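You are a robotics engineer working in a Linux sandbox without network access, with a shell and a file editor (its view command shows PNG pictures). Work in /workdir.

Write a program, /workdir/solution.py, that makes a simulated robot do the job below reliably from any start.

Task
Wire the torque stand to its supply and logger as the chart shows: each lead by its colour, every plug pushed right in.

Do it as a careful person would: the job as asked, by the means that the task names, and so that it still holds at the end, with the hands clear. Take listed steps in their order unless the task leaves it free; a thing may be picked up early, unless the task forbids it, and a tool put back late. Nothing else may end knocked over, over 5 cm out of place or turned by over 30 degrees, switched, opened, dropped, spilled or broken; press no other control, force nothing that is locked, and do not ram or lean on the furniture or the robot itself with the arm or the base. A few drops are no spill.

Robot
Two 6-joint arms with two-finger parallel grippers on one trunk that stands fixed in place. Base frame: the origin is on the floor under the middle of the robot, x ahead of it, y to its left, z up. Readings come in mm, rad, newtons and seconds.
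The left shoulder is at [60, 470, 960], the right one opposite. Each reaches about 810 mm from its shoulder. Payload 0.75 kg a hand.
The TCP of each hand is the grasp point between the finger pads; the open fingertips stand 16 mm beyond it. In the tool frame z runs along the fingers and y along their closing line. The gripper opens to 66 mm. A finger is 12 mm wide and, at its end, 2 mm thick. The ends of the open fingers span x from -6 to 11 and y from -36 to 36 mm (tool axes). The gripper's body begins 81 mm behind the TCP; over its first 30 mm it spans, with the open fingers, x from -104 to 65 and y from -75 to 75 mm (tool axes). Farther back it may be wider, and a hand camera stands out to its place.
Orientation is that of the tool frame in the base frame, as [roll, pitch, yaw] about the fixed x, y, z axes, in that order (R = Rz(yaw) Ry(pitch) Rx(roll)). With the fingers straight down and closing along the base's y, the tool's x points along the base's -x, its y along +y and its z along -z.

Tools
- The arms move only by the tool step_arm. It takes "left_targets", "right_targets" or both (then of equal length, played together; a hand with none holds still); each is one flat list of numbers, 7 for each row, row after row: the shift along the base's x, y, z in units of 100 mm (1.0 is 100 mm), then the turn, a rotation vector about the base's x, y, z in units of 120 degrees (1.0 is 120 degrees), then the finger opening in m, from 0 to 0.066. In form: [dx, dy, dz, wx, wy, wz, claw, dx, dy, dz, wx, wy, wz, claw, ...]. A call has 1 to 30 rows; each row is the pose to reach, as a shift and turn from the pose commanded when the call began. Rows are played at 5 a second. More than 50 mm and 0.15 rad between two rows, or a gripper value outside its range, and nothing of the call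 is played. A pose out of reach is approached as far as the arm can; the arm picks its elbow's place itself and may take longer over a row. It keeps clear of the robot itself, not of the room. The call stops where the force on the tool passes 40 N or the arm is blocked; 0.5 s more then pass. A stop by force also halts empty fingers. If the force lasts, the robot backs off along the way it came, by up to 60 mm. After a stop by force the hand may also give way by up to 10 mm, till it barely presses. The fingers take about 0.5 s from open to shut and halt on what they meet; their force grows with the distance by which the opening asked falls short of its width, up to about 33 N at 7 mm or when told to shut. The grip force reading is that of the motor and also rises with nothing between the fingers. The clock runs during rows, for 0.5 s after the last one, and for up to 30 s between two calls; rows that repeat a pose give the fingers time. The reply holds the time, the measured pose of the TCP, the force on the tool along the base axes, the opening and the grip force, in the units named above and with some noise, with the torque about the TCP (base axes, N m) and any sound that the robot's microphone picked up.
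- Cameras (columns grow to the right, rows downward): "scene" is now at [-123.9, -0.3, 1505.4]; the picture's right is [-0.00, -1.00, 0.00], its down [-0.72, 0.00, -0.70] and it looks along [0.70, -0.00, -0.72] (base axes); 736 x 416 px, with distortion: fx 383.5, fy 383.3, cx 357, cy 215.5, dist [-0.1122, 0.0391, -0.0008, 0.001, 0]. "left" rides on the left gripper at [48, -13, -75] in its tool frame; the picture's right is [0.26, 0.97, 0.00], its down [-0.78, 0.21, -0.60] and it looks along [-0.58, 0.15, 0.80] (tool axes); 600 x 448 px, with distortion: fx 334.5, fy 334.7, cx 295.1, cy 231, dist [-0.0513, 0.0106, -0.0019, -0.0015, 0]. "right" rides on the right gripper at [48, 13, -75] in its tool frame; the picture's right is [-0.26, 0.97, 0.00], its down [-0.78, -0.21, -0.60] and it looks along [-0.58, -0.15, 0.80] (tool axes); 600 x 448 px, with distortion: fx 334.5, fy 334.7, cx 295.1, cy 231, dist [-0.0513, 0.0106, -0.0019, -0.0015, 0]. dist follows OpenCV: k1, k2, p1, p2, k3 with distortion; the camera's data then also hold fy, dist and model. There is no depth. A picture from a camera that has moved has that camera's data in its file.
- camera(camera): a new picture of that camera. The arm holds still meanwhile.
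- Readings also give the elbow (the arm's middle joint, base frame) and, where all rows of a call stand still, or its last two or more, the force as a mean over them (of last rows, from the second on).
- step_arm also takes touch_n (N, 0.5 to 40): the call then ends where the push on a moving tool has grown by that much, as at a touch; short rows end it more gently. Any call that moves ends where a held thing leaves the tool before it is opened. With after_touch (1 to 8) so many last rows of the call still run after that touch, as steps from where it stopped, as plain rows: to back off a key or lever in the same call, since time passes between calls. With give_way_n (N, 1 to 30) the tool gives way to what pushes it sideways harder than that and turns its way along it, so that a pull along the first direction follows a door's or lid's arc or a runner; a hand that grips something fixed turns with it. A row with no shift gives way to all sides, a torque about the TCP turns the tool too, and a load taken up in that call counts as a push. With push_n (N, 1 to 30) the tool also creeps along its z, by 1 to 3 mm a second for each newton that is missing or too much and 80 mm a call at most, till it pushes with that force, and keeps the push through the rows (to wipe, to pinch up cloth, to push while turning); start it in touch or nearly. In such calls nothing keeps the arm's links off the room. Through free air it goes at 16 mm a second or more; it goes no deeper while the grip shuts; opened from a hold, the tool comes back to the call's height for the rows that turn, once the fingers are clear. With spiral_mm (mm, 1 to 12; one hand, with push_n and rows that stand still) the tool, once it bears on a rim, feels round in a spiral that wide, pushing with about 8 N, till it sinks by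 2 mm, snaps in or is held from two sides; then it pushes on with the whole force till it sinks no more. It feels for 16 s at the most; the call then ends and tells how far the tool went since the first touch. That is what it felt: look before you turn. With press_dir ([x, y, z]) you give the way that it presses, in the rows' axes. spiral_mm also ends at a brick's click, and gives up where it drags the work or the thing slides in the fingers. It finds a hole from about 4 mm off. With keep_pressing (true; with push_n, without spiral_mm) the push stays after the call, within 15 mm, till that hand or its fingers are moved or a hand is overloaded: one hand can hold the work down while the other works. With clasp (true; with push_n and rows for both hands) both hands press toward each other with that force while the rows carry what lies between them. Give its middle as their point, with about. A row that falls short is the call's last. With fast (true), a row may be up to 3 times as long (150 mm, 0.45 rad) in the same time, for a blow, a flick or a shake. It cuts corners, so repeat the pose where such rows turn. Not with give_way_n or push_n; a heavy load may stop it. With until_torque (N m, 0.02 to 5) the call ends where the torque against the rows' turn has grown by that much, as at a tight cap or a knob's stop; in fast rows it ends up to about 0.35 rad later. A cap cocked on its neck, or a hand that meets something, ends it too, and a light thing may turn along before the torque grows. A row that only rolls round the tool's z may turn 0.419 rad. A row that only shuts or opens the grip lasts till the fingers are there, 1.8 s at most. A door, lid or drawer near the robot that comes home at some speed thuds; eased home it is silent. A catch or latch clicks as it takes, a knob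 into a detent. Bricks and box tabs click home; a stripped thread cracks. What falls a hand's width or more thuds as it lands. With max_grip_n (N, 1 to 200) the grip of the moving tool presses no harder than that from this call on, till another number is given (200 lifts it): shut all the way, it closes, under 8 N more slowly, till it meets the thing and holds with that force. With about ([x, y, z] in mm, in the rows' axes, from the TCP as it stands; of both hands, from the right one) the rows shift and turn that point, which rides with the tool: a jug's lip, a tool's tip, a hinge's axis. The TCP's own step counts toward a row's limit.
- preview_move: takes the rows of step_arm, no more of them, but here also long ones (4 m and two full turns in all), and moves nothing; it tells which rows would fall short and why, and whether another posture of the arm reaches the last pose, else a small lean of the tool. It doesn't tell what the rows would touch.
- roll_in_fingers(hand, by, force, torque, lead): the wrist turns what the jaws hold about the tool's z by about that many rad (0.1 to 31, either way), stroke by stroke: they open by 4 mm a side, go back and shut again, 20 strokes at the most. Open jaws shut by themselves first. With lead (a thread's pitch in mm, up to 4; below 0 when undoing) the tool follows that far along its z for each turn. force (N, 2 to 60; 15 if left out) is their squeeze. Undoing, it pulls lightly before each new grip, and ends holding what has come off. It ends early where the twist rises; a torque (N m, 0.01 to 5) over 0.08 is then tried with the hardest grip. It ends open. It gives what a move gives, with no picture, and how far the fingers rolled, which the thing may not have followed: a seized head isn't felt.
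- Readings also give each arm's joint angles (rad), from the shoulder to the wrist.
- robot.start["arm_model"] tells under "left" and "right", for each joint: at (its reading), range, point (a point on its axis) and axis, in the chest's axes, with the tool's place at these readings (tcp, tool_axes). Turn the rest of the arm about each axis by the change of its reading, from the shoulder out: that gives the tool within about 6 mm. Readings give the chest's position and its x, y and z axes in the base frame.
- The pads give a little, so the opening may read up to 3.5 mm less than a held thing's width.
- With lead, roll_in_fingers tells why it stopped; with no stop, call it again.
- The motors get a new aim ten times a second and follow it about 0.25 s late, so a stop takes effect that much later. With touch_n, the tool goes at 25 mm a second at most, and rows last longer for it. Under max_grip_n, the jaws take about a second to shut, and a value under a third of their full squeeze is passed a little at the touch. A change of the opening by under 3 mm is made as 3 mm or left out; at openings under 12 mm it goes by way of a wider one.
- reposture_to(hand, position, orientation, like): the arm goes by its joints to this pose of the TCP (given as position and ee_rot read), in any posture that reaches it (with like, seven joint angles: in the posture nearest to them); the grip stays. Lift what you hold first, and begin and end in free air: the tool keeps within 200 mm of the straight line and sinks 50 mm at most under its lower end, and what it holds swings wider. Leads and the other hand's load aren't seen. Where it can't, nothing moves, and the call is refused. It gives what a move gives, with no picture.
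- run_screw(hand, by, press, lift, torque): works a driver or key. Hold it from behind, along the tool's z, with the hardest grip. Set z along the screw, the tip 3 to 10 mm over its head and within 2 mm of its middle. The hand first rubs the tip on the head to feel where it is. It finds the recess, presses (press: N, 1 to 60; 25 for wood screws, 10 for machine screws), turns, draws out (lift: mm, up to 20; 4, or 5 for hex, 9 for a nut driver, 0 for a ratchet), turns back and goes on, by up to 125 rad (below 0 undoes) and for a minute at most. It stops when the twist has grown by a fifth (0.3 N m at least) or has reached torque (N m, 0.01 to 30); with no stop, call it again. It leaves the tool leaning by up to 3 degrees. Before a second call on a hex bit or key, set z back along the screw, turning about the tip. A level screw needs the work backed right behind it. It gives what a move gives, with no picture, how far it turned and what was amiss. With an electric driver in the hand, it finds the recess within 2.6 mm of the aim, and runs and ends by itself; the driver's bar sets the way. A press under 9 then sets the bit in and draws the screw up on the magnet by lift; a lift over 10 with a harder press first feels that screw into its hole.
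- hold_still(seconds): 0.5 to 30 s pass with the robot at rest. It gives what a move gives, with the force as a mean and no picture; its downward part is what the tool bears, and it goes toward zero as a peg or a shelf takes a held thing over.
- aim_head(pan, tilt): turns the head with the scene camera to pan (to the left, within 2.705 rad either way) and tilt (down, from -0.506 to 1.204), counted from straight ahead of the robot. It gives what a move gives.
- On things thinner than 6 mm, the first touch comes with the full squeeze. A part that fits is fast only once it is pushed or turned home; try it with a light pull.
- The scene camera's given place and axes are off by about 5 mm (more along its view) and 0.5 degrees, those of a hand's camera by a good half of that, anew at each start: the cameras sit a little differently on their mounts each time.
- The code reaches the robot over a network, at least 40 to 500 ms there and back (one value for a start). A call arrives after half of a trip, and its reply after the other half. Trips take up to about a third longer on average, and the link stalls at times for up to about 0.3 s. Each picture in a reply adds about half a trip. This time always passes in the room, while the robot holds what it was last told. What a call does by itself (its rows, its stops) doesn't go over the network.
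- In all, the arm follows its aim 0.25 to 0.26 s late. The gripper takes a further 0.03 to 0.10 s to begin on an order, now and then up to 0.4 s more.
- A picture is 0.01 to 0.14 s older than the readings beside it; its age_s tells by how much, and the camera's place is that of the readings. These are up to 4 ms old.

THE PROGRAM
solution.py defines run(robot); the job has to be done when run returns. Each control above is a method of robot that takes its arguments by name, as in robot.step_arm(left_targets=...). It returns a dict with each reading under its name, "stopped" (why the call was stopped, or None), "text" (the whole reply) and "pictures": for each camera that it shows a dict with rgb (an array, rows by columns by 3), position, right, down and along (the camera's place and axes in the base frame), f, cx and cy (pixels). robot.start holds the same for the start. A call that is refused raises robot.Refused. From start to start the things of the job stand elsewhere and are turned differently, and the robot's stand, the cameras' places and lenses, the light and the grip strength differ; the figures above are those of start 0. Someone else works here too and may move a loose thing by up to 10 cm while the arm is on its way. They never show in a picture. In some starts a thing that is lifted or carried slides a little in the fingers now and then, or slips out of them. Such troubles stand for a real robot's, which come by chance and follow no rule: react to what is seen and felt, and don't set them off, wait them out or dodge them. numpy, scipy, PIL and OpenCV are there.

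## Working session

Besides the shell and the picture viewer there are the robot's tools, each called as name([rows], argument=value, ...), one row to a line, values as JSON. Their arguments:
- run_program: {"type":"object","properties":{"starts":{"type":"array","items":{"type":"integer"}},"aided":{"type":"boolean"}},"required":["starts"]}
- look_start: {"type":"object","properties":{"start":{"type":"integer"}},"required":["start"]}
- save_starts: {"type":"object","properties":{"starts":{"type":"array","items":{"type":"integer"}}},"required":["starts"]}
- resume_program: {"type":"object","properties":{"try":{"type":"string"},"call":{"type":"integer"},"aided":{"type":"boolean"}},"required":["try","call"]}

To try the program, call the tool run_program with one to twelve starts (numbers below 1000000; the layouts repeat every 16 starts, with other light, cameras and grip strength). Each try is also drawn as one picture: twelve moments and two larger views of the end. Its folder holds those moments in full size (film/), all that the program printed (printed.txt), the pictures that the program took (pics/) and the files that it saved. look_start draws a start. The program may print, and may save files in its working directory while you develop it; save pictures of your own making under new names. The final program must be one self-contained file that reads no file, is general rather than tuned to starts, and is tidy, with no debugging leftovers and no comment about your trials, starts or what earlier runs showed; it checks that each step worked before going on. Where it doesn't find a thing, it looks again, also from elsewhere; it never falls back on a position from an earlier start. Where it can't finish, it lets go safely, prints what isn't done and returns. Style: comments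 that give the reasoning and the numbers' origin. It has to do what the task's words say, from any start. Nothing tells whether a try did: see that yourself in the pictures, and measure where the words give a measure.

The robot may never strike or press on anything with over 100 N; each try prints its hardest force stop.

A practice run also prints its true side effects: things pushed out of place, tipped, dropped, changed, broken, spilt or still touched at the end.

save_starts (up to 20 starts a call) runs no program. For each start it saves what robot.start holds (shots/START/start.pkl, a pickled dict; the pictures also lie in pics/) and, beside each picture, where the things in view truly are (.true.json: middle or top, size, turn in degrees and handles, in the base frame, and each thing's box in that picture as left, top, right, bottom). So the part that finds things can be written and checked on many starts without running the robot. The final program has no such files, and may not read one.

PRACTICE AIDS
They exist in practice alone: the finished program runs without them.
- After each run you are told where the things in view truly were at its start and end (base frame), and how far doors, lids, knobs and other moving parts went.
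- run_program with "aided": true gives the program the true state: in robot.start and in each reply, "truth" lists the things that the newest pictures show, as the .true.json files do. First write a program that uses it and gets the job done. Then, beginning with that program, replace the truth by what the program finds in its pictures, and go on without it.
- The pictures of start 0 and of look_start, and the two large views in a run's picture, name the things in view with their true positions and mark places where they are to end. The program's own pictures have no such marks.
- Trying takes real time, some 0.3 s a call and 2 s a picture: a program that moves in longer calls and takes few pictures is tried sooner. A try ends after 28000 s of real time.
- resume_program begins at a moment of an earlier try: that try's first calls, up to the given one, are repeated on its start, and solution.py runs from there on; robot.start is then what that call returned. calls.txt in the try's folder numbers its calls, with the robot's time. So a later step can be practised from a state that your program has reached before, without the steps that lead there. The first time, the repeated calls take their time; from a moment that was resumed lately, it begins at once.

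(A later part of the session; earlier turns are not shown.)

View /workdir/tmp/a.png

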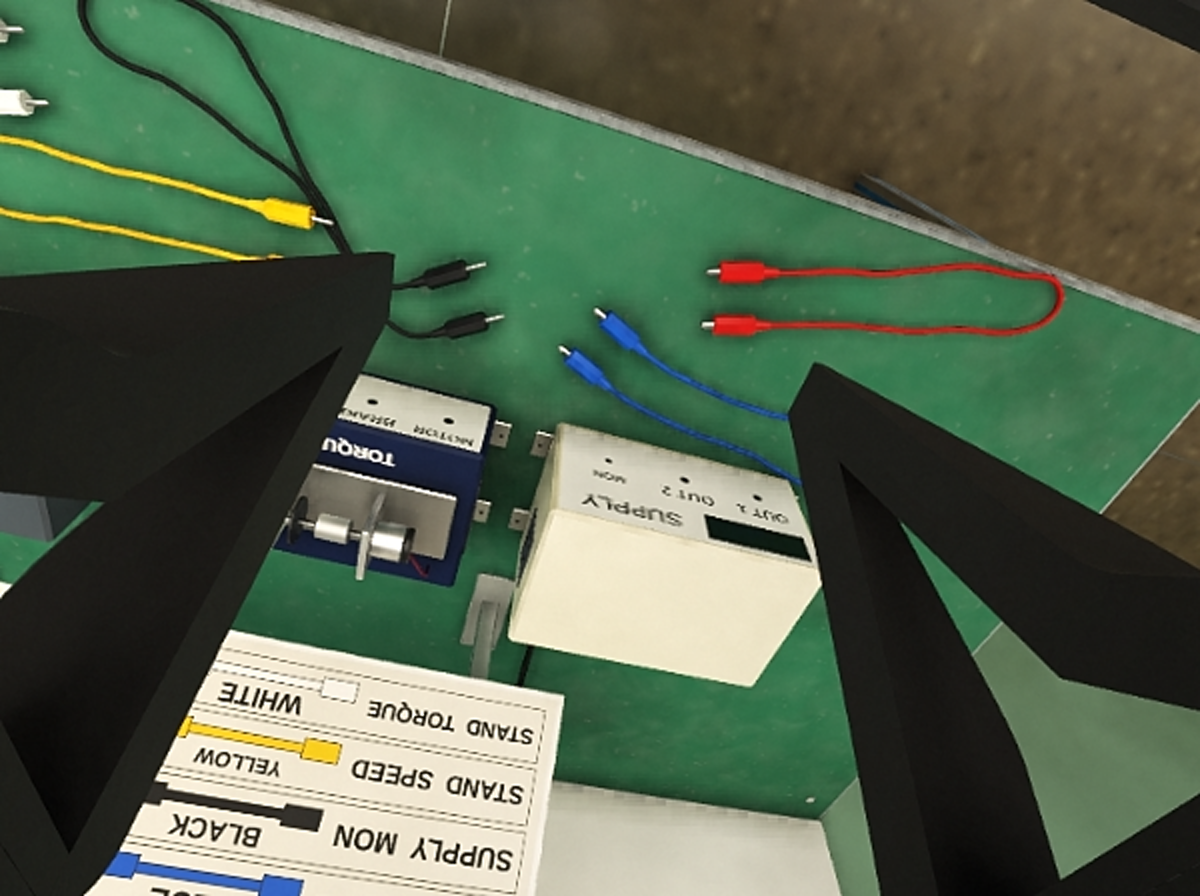

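View /workdir/tmp/b.png

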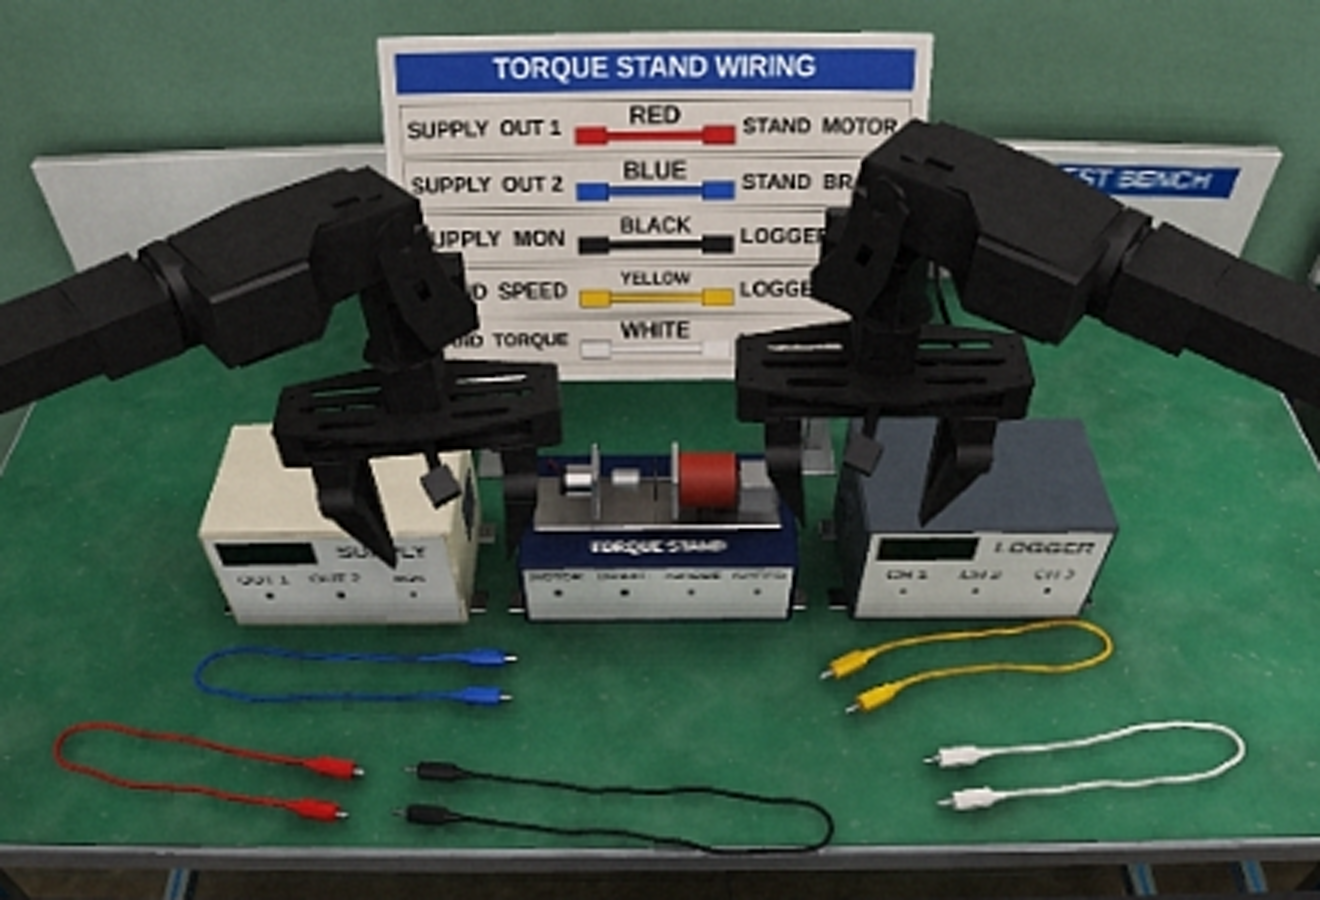

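```bash
cd /workdir; mkdir -p dev; cat > dev/base.py <<'EOF'
import time, pickle
import numpy as np, cv2
from scipy.spatial.transform import Rotation as Rot

def tool_rot(yaw, tilt):
    "fingers down, leaning forward by tilt, forward = yaw"
    return Rot.from_euler('z', yaw).as_matrix() @ Rot.from_euler('y', -tilt).as_matrix() @ np.diag([-1., 1, -1])

class Rig:
    def __init__(s, robot):
        s.robot = robot; s.r = robot.start; s.log = [('start', None, robot.start)]
        s.claw = {h: robot.start[h+'_width']/1000 for h in ('left','right')}
        s.claw = {h: min(max(v,0),0.066) for h,v in s.claw.items()}
    def call(s, name, **kw):
        t = time.time()
        r = getattr(s.robot, name)(**kw)
        s.log.append((name, kw, r))
        if 'left_position' in r: s.r = r
        print(len(s.log)-1, name, 'real %.1f' % (time.time()-t), 't', r.get('time'), 'pics', list(r.get('pictures', {})), 'stopped', r.get('stopped'))
        return r
    def pose(s, h):
        return np.array(s.r[h+'_position']), Rot.from_euler('xyz', s.r[h+'_ee_rot']).as_matrix()
    def rows(s, h, dp, dR, claw=None, step=40., astep=0.12, n=None):
        rv = Rot.from_matrix(dR).as_rotvec()
        n = n or max(1, int(np.ceil(max(np.linalg.norm(dp)/step, np.linalg.norm(rv)/astep))))
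        if claw is not None: s.claw[h] = claw
        out = []
        for i in range(1, n+1):
            out += list(np.array(dp)*i/n/100) + list(rv*i/n/np.radians(120)) + [s.claw[h]]
        return [float(v) for v in out]
    def goto(s, h, p, R, claw=None, step=40., **kw):
        p0, R0 = s.pose(h)
        r = s.call('step_arm', **{h+'_targets': s.rows(h, np.array(p)-p0, R@R0.T, claw, step)}, **kw)
        p1, R1 = s.pose(h)
        print('   err', np.round(p1-p,1), np.round(np.degrees(Rot.from_matrix(R1@R.T).as_rotvec()),1), 'F', r[h+'_ft_force'], 'w', r[h+'_width'], r[h+'_grasp_force'])
        return r
    def shift(s, h, dp, claw=None, step=40., n=None, **kw):
        p0, R0 = s.pose(h)
        r = s.call('step_arm', **{h+'_targets': s.rows(h, np.array(dp,float), np.eye(3), claw, step, n=n)}, **kw)
        p1, R1 = s.pose(h)
        print('   asked', np.round(dp,1), 'moved', np.round(p1-p0,1), np.round(np.degrees(Rot.from_matrix(R1@R0.T).as_rotvec()),2), 'F', r[h+'_ft_force'], 'w', r[h+'_width'], r[h+'_grasp_force'])
        return r
    def save(s):
        pickle.dump(s.log, open('log.pkl', 'wb'))
EOF
cat > dev/e1.py <<'EOF'
def run(robot):
    g = Rig(robot)
    try:
        r = g.goto('left', [300, 420, 1050], tool_rot(0, 0)); print(r['text']); print(r.keys())
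        g.goto('right', [300, -420, 1050], tool_rot(0, 0))
        r = g.call('camera', camera='scene'); print(r['text']); print(r.keys())
        g.goto('left', [440, 280, 830], tool_rot(0, 0.5))
        g.call('camera', camera='left')
        g.goto('left', [490, 280, 790], tool_rot(0, 0.5))
        g.call('camera', camera='left')
        g.goto('left', [450, 60, 800], tool_rot(0, 0.5))
        g.call('camera', camera='left')
        g.goto('right', [450, -170, 800], tool_rot(0, 0.5))
        g.call('camera', camera='right')
        for d in ([2,0,0],[2,0,0],[2,0,0],[2,0,0],[-2,0,0],[-2,0,0],[-2,0,0],[-2,0,0],[0,2,0],[0,2,0],[0,2,0],[0,2,0],[0,-2,0],[0,-2,0],[0,-2,0],[0,-2,0],[0,0,2],[0,0,2],[0,0,2],[0,0,2],[0,0,-2],[0,0,-2],[0,0,-2],[0,0,-2]):
            g.shift('right', d)
    finally:
        g.save()
EOF
cat dev/base.py dev/e1.py > solution.py
```

```text
(no output)
```

run_program(starts=[0], aided=true)

```text
start 0: the program ran to its end; ended at 33 s after 35 calls; force stops 0; side effects: none; picture: runs/003_start0/film.png
truly, at the start (base frame, mm): red lead middle [357.0, 430.0, 743.0]; red plug middle [374.0, 298.0, 746.0], turned 16.0 degrees; red plug middle [411.0, 309.0, 746.0], turned 16.0 degrees; blue lead middle [491.0, 354.0, 743.0]; blue plug middle [439.0, 232.0, 746.0], turned -26.0 degrees; blue plug middle [473.0, 216.0, 746.0], turned -26.0 degrees; black lead middle [395.0, -9.0, 742.0]; black plug middle [432.0, 109.0, 746.0], turned 32.0 degrees; black plug middle [465.0, 128.0, 746.0], turned 32.0 degrees; yellow lead middle [447.0, -124.0, 743.0]; yellow plug middle [421.0, 3.0, 746.0], turned 3.0 degrees; yellow plug middle [459.0, 5.0, 746.0], turned 3.0 degrees; white lead middle [416.0, -304.0, 743.0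]; white plug middle [365.0, -180.0, 746.0], turned 14.0 degrees; white plug middle [402.0, -171.0, 746.0], turned 14.0 degrees
truly, at the end (base frame, mm): red lead middle [357.0, 430.0, 743.0]; red plug middle [374.0, 298.0, 746.0], turned 16.0 degrees; red plug middle [411.0, 309.0, 746.0], turned 16.0 degrees; blue lead middle [491.0, 354.0, 743.0]; blue plug middle [439.0, 232.0, 746.0], turned -26.0 degrees; blue plug middle [473.0, 216.0, 746.0], turned -26.0 degrees; black lead middle [395.0, -9.0, 742.0]; black plug middle [432.0, 109.0, 746.0], turned 32.0 degrees; black plug middle [465.0, 128.0, 746.0], turned 32.0 degrees; yellow lead middle [447.0, -124.0, 743.0]; yellow plug middle [421.0, 3.0, 746.0], turned 3.0 degrees; yellow plug middle [459.0, 5.0, 746.0], turned 3.0 degrees; white lead middle [416.0, -304.0, 743.0]; white plug middle [365.0, -180.0, 746.0], turned 14.0 degrees; white plug middle [402.0, -171.0, 746.0], turned 14.0 degrees
rm real 0.4 t 18.7 pics [] stopped None
   asked [-2  0  0] moved [-1.1  1.6  0.3] [ 0.26  0.06 -0.2 ] F [-0.2, -0.6, 0.0] w 66.0 0.1
19 step_arm real 0.4 t 19.5 pics [] stopped None
   asked [-2  0  0] moved [-1.4  1.3 -0.4] [ 0.   -0.06  0.11] F [0.4, 1.0, -0.4] w 66.0 0.1
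20 step_arm real 0.4 t 20.3 pics [] stopped None
   asked [0 2 0] moved [-1.6  0.9  0. ] [-0.06 -0.    0.08] F [0.1, -1.3, 1.5] w 66.0 0.2
21 step_arm real 0.5 t 21.1 pics [] stopped None
   asked [0 2 0] moved [-1.4  1.  -0.2] [-0.2   0.06  0.06] F [-1.6, -4.0, -0.4] w 66.0 0.0
22 step_arm real 0.7 t 22.0 pics [] stopped None
   asked [0 2 0] moved [0.4 1.5 1.6] [ 0.2  -0.06 -0.29] F [-3.1, -4.5, 1.6] w 66.0 0.0
23 step_arm real 0.5 t 22.8 pics [] stopped None
   asked [0 2 0] moved [-0.2  2.1 -0.1] [-0.1  -0.06  0.06] F [-2.2, -4.7, 1.9] w 66.0 0.0
24 step_arm real 0.4 t 23.6 pics [] stopped None
   asked [ 0 -2  0] moved [ 0.   0.  -0.3] [0.   0.   0.11] F [-1.8, -0.8, 0.5] w 66.0 0.1
25 step_arm real 0.5 t 24.4 pics [] stopped None
   asked [ 0 -2  0] moved [-0.4 -0.4 -0.3] [-0.1  -0.    0.17] F [1.5, 2.7, 1.3] w 66.0 0.0
26 step_arm real 0.4 t 25.2 pics [] stopped None
   asked [ 0 -2  0] moved [-0.9 -1.9 -1.8] [-0.1   0.06  0.  ] F [1.2, 1.8, 1.3] w 66.0 0.1
27 step_arm real 0.4 t 26.1 pics [] stopped None
   asked [ 0 -2  0] moved [ 0.  -3.1 -1.7] [-0.15  0.23 -0.08] F [1.2, 2.7, 0.7] w 66.0 0.0
28 step_arm real 0.4 t 26.9 pics [] stopped None
   asked [0 0 2] moved [ 0.  -0.6 -0.1] [-0.1  -0.    0.06] F [2.1, 3.0, -1.1] w 66.0 0.1
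29 step_arm real 0.7 t 27.7 pics [] stopped None
   asked [0 0 2] moved [-0.7  0.  -0.7] [-0.    0.23  0.  ] F [1.7, 3.1, -1.2] w 66.0 0.1
30 step_arm real 0.5 t 28.6 pics [] stopped None
   asked [0 0 2] moved [-0.7 -0.6 -0.4] [-0.16  0.28  0.03] F [1.3, 1.5, -1.1] w 66.0 0.0
31 step_arm real 0.5 t 29.4 pics [] stopped None
   asked [0 0 2] moved [-0.6 -0.7 -0.2] [-0.3   0.17 -0.05] F [1.8, 1.7, -2.8] w 66.0 0.0
32 step_arm real 0.5 t 30.3 pics [] stopped None
   asked [ 0  0 -2] moved [ 0.  -0.1  0. ] [0. 0. 0.] F [1.4, 2.3, -2.1] w 66.0 0.1
33 step_arm real 0.4 t 31.1 pics [] stopped None
   asked [ 0  0 -2] moved [0.4 0.  0.2] [ 0.1  -0.17 -0.06] F [2.0, 1.3, -0.3] w 66.0 0.1
34 step_arm real 0.4 t 31.9 pics [] stopped None
   asked [ 0  0 -2] moved [0.2 0.1 0.4] [ 0.   -0.11 -0.11] F [1.4, 0.9, 0.5] w 66.0 0.1
35 step_arm real 0.8 t 32.7 pics [] stopped None
   asked [ 0  0 -2] moved [0.4 0.5 0.3] [ 0.15 -0.11  0.08] F [0.3, 0.3, 0.4] w 66.0 0.1
```

```bash
cd /workdir; ls -R runs/003_start0; head -120 runs/003_start0/printed.txt; cat runs/003_start0/calls.txt | head
```

```text
runs/003_start0:
calls.txt
film
film.png
log.pkl
pics
printed.txt
solution.py

runs/003_start0/film:
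00_0s.png
01_5s.png
02_5s.png
03_10s.png
04_15s.png
05_15s.png
06_21s.png
07_21s.png
08_27s.png
09_32s.png
10_32s.png
11_33s.png

runs/003_start0/pics:
000_left.json
000_left.png
000_right.json
000_right.png
000_scene.json
000_scene.png
003_scene.json
003_scene.png
005_left.json
005_left.png
007_left.json
007_left.png
010_left.json
010_left.png
012_right.json
012_right.png
1 step_arm real 1.1 t 2.0 pics [] stopped None
   err [-2.2 -2.1  5.7] [-0.2  0.8 -0.1] F [3.8, -1.5, 1.3] w 66.0 0.0
time: 2.0
left_position: [297.8, 417.9, 1055.7]
left_ee_rot: [-3.138, -0.014, 3.14]
left_ft_force: [3.8, -1.5, 1.3]
left_ft_torque: [0.04, 0.11, 0.05]
left_width: 66.0
left_grasp_force: 0.0
left_joint angles: [0.209, -0.372, 0.0, 1.962, 0.007, 1.566, 0.208]
left_elbow: [7.9, 480.8, 1261.0]
right_position: [275.8, -89.7, 1084.6]
right_ee_rot: [-3.131, -0.004, -3.141]
right_ft_force: [-2.2, -3.3, -3.1]
right_ft_torque: [0.1, -0.08, -0.01]
right_width: 66.0
right_grasp_force: 0.1
right_joint angles: [1.054, 0.295, 0.0, 1.093, 0.0, 1.765, 1.054]
right_elbow: [131.0, -344.1, 1230.2]
left joints allow a turn about the tool's z of: [3.142, -2.793]
chest position: [-0.0, -0.1, 960.1]
chest axes: [[1.0, 0.0, 0.0], [0.0, 1.0, 0.0], [0.0, 0.0, 1.0]]
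head pan, tilt: [-0.003, 0.799]
dict_keys(['stopped', 'text', 'time', 'left_position', 'left_ee_rot', 'left_ft_force', 'left_ft_torque', 'left_width', 'left_grasp_force', 'left_joint angles', 'left_elbow', 'right_position', 'right_ee_rot', 'right_ft_force', 'right_ft_torque', 'right_width', 'right_grasp_force', 'right_joint angles', 'right_elbow', "left joints allow a turn about the tool's z of", 'chest position', 'chest axes', 'head pan, tilt', 'truth', 'pictures'])
2 step_arm real 1.3 t 4.4 pics [] stopped None
   err [ 2.9 -1.5  3. ] [ 0.6  0.9 -0. ] F [4.6, 0.9, 1.7] w 66.0 0.2
3 camera real 0.8 t None pics ['scene'] stopped None
taken
dict_keys(['stopped', 'text', 'taken', 'truth', 'pictures'])
4 step_arm real 1.2 t 6.8 pics [] stopped None
   err [-3.3  5.2  0.5] [-0.3 -0.6  0.2] F [-2.9, 2.7, 0.7] w 66.0 0.0
5 camera real 0.8 t None pics ['left'] stopped None
6 step_arm real 0.6 t 8.0 pics [] stopped None
   err [ 0.1 -0.1 -0.7] [ 0.4 -0.3 -0.5] F [-3.4, 1.6, 2.0] w 66.0 0.1
7 camera real 0.7 t None pics ['left'] stopped None
8 step_arm real 1.1 t 9.9 pics [] stopped None
   err [ 2.7 -0.9 -4.7] [ 0.1 -0.1 -0.2] F [-4.1, 5.1, 1.2] w 66.0 0.0
9 camera real 0.9 t None pics ['left'] stopped None
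10 step_arm real 1.5 t 12.7 pics [] stopped None
   err [-7.1 -7.6  1.4] [-0.2 -0.6 -0. ] F [-2.8, -2.7, 1.2] w 66.0 0.1
11 camera real 0.8 t None pics ['right'] stopped None
12 step_arm real 0.5 t 13.7 pics [] stopped None
   asked [2 0 0] moved [2.5 3.5 0.2] [ 0.1  -0.46  0.46] F [-3.9, -2.8, 1.2] w 66.0 0.0
13 step_arm real 0.4 t 14.5 pics [] stopped None
   asked [2 0 0] moved [ 1.2  1.6 -1. ] [0.11 0.   0.18] F [-3.3, -3.2, 1.9] w 66.0 0.1
14 step_arm real 0.4 t 15.3 pics [] stopped None
   asked [2 0 0] moved [1.4 0.2 0.3] [-0.    0.11 -0.  ] F [-3.8, -2.4, 1.1] w 66.0 0.0
15 step_arm real 0.8 t 16.2 pics [] stopped None
   asked [2 0 0] moved [ 1.3 -0.1 -1.2] [-0.11 -0.    0.05] F [-2.6, -2.5, 1.9] w 66.0 0.1
16 step_arm real 0.4 t 17.0 pics [] stopped None
   asked [-2  0  0] moved [ 0.  -0.1 -0.2] [0. 0. 0.] F [-1.6, -2.2, 0.6] w 66.0 0.1
17 step_arm real 0.4 t 17.8 pics [] stopped None
   asked [-2  0  0] moved [ 0.  -0.3  0. ] [-0.1  -0.   -0.17] F [-0.6, -1.3, 0.6] w 66.0 0.0
18 step_arm real 0.4 t 18.7 pics [] stopped None
   asked [-2  0  0] moved [-1.1  1.6  0.3] [ 0.26  0.06 -0.2 ] F [-0.2, -0.6, 0.0] w 66.0 0.1
19 step_arm real 0.4 t 19.5 pics [] stopped None
   asked [-2  0  0] moved [-1.4  1.3 -0.4] [ 0.   -0.06  0.11] F [0.4, 1.0, -0.4] w 66.0 0.1
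20 step_arm real 0.4 t 20.3 pics [] stopped None
   asked [0 2 0] moved [-1.6  0.9  0. ] [-0.06 -0.    0.08] F [0.1, -1.3, 1.5] w 66.0 0.2
21 step_arm real 0.5 t 21.1 pics [] stopped None
   asked [0 2 0] moved [-1.4  1.  -0.2] [-0.2   0.06  0.06] F [-1.6, -4.0, -0.4] w 66.0 0.0
22 step_arm real 0.7 t 22.0 pics [] stopped None
   asked [0 2 0] moved [0.4 1.5 1.6] [ 0.2  -0.06 -0.29] F [-3.1, -4.5, 1.6] w 66.0 0.0
23 step_arm real 0.5 t 22.8 pics [] stopped None
   asked [0 2 0] moved [-0.2  2.1 -0.1] [-0.1  -0.06  0.06] F [-2.2, -4.7, 1.9] w 66.0 0.0
24 step_arm real 0.4 t 23.6 pics [] stopped None
   asked [ 0 -2  0] moved [ 0.   0.  -0.3] [0.   0.   0.11] F [-1.8, -0.8, 0.5] w 66.0 0.1
25 step_arm real 0.5 t 24.4 pics [] stopped None
   asked [ 0 -2  0] moved [-0.4 -0.4 -0.3] [-0.1  -0.    0.17] F [1.5, 2.7, 1.3] w 66.0 0.0
26 step_arm real 0.4 t 25.2 pics [] stopped None
   asked [ 0 -2  0] moved [-0.9 -1.9 -1.8] [-0.1   0.06  0.  ] F [1.2, 1.8, 1.3] w 66.0 0.1
27 step_arm real 0.4 t 26.1 pics [] stopped None
   asked [ 0 -2  0] moved [ 0.  -3.1 -1.7] [-0.15  0.23 -0.08] F [1.2, 2.7, 0.7] w 66.0 0.0
28 step_arm real 0.4 t 26.9 pics [] stopped None
   asked [0 0 2] moved [ 0.  -0.6 -0.1] [-0.1  -0.    0.06] F [2.1, 3.0, -1.1] w 66.0 0.1
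29 step_arm real 0.7 t 27.7 pics [] stopped None
   asked [0 0 2] moved [-0.7  0.  -0.7] [-0.    0.23  0.  ] F [1.7, 3.1, -1.2] w 66.0 0.1
30 step_arm real 0.5 t 28.6 pics [] stopped None
   asked [0 0 2] moved [-0.7 -0.6 -0.4] [-0.16  0.28  0.03] F [1.3, 1.5, -1.1] w 66.0 0.0
31 step_arm real 0.5 t 29.4 pics [] stopped None
   asked [0 0 2] moved [-0.6 -0.7 -0.2] [-0.3   0.17 -0.05] F [1.8, 1.7, -2.8] w 66.0 0.0
32 step_arm real 0.5 t 30.3 pics [] stopped None
   asked [ 0  0 -2] moved [ 0.  -0.1  0. ] [0. 0. 0.] F [1.4, 2.3, -2.1] w 66.0 0.1
33 step_arm real 0.4 t 31.1 pics [] stopped None
   asked [ 0  0 -2] moved [0.4 0.  0.2] [ 0.1  -0.17 -0.06] F [2.0, 1.3, -0.3] w 66.0 0.1
34 step_arm real 0.4 t 31.9 pics [] stopped None
   asked [ 0  0 -2] moved [0.2 0.1 0.4] [ 0.   -0.11 -0.11] F [1.4, 0.9, 0.5] w 66.0 0.1
35 step_arm real 0.8 t 32.7 pics [] stopped None
   asked [ 0  0 -2] moved [0.4 0.5 0.3] [ 0.15 -0.11  0.08] F [0.3, 0.3, 0.4] w 66.0 0.1
1 2.0 s step_arm
2 4.4 s step_arm
3 4.5 s camera
4 6.8 s step_arm
5 6.9 s camera
6 8.0 s step_arm
7 8.1 s camera
8 9.9 s step_arm
9 10.1 s camera
10 12.7 s step_arm
```

View /workdir/runs/003_start0/film.png

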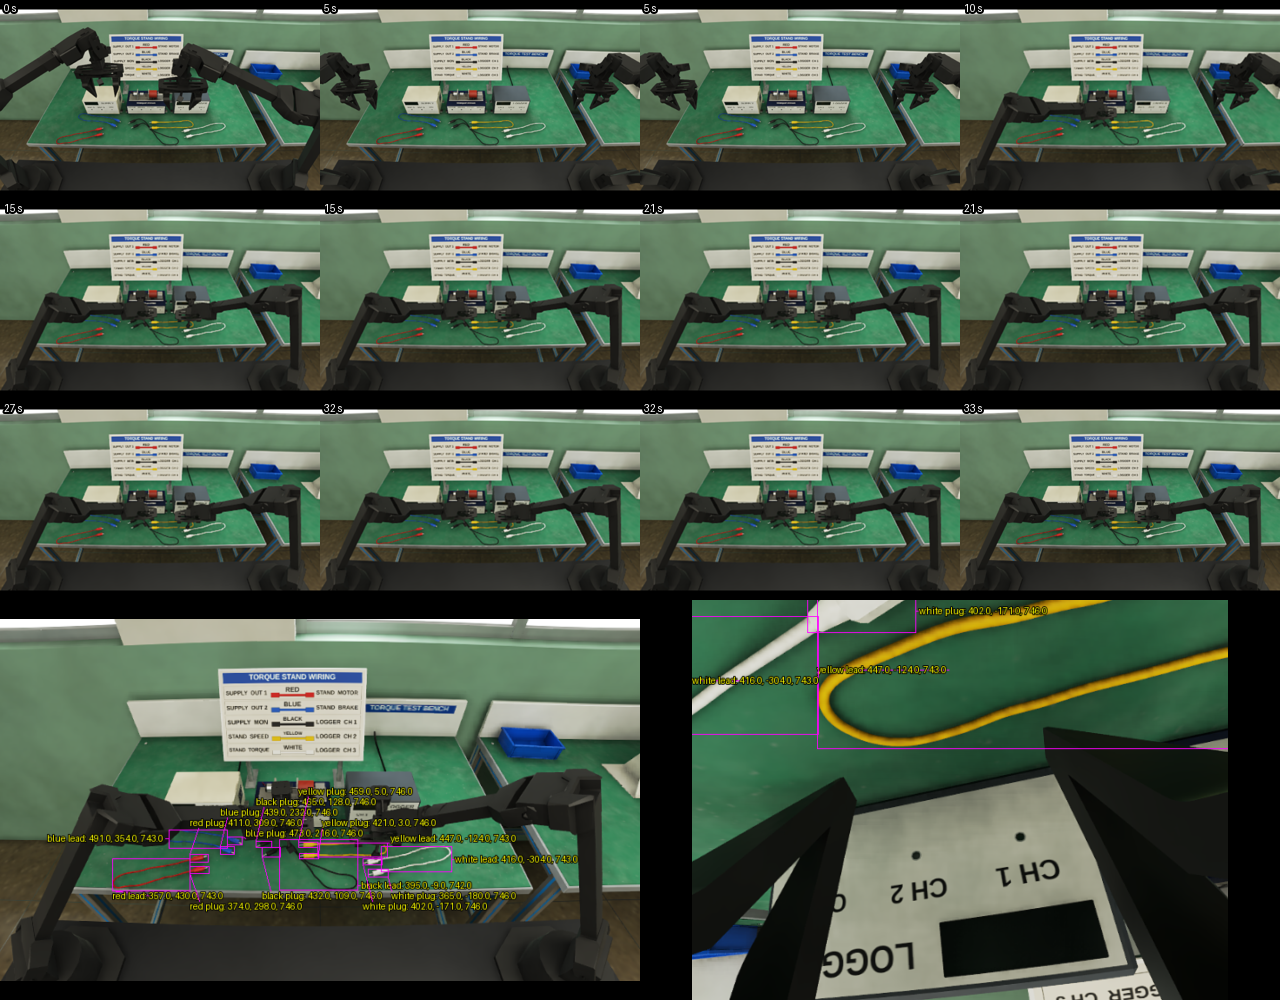

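```bash
cd /workdir; python3 -c "
import cv2,numpy as np
P='runs/003_start0/pics/'
ims=[cv2.imread(P+n+'.png')[::-1,::-1] for n in ('005_left','007_left','010_left','012_right')]
cv2.imwrite('tmp/a.png',np.vstack([np.hstack(ims[:2]),np.hstack(ims[2:])]))
cv2.imwrite('tmp/b.png',cv2.resize(cv2.imread(P+'003_scene.png'),None,fx=2,fy=2,interpolation=cv2.INTER_CUBIC))
"
```

```text
(no output)
```

View /workdir/tmp/a.png

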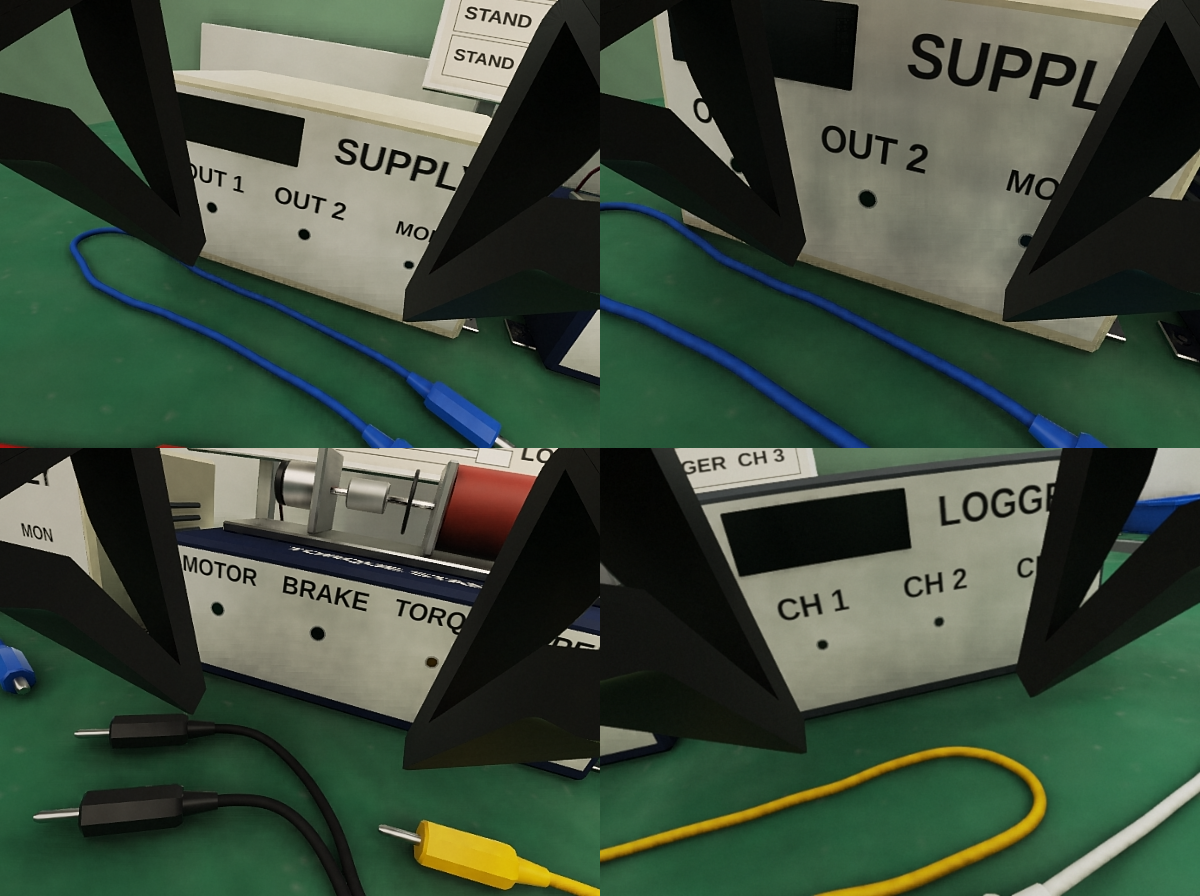

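View /workdir/tmp/b.png

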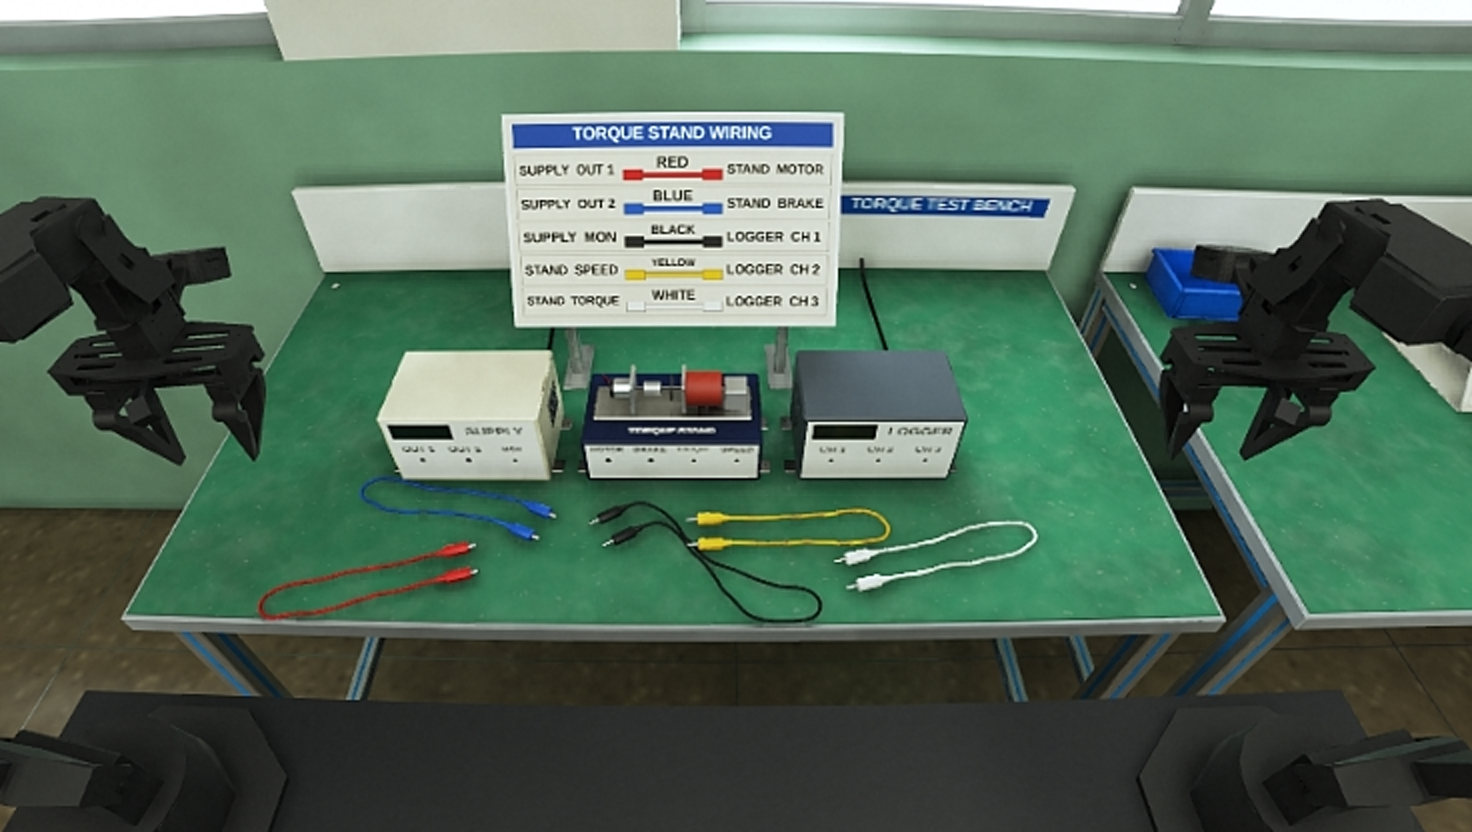

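```bash
cd /workdir; cat > dev/e2.py <<'EOF'
def run(robot):
    g = Rig(robot)
    try:
        g.goto('left', [250, 480, 1080], tool_rot(0, 0))
        g.goto('right', [250, -480, 1080], tool_rot(0, 0))
        g.call('aim_head', pan=0., tilt=0.85)
        g.call('camera', camera='scene')
    finally:
        g.save()
EOF
cat dev/base.py dev/e2.py > solution.py
```

```text
(no output)
```

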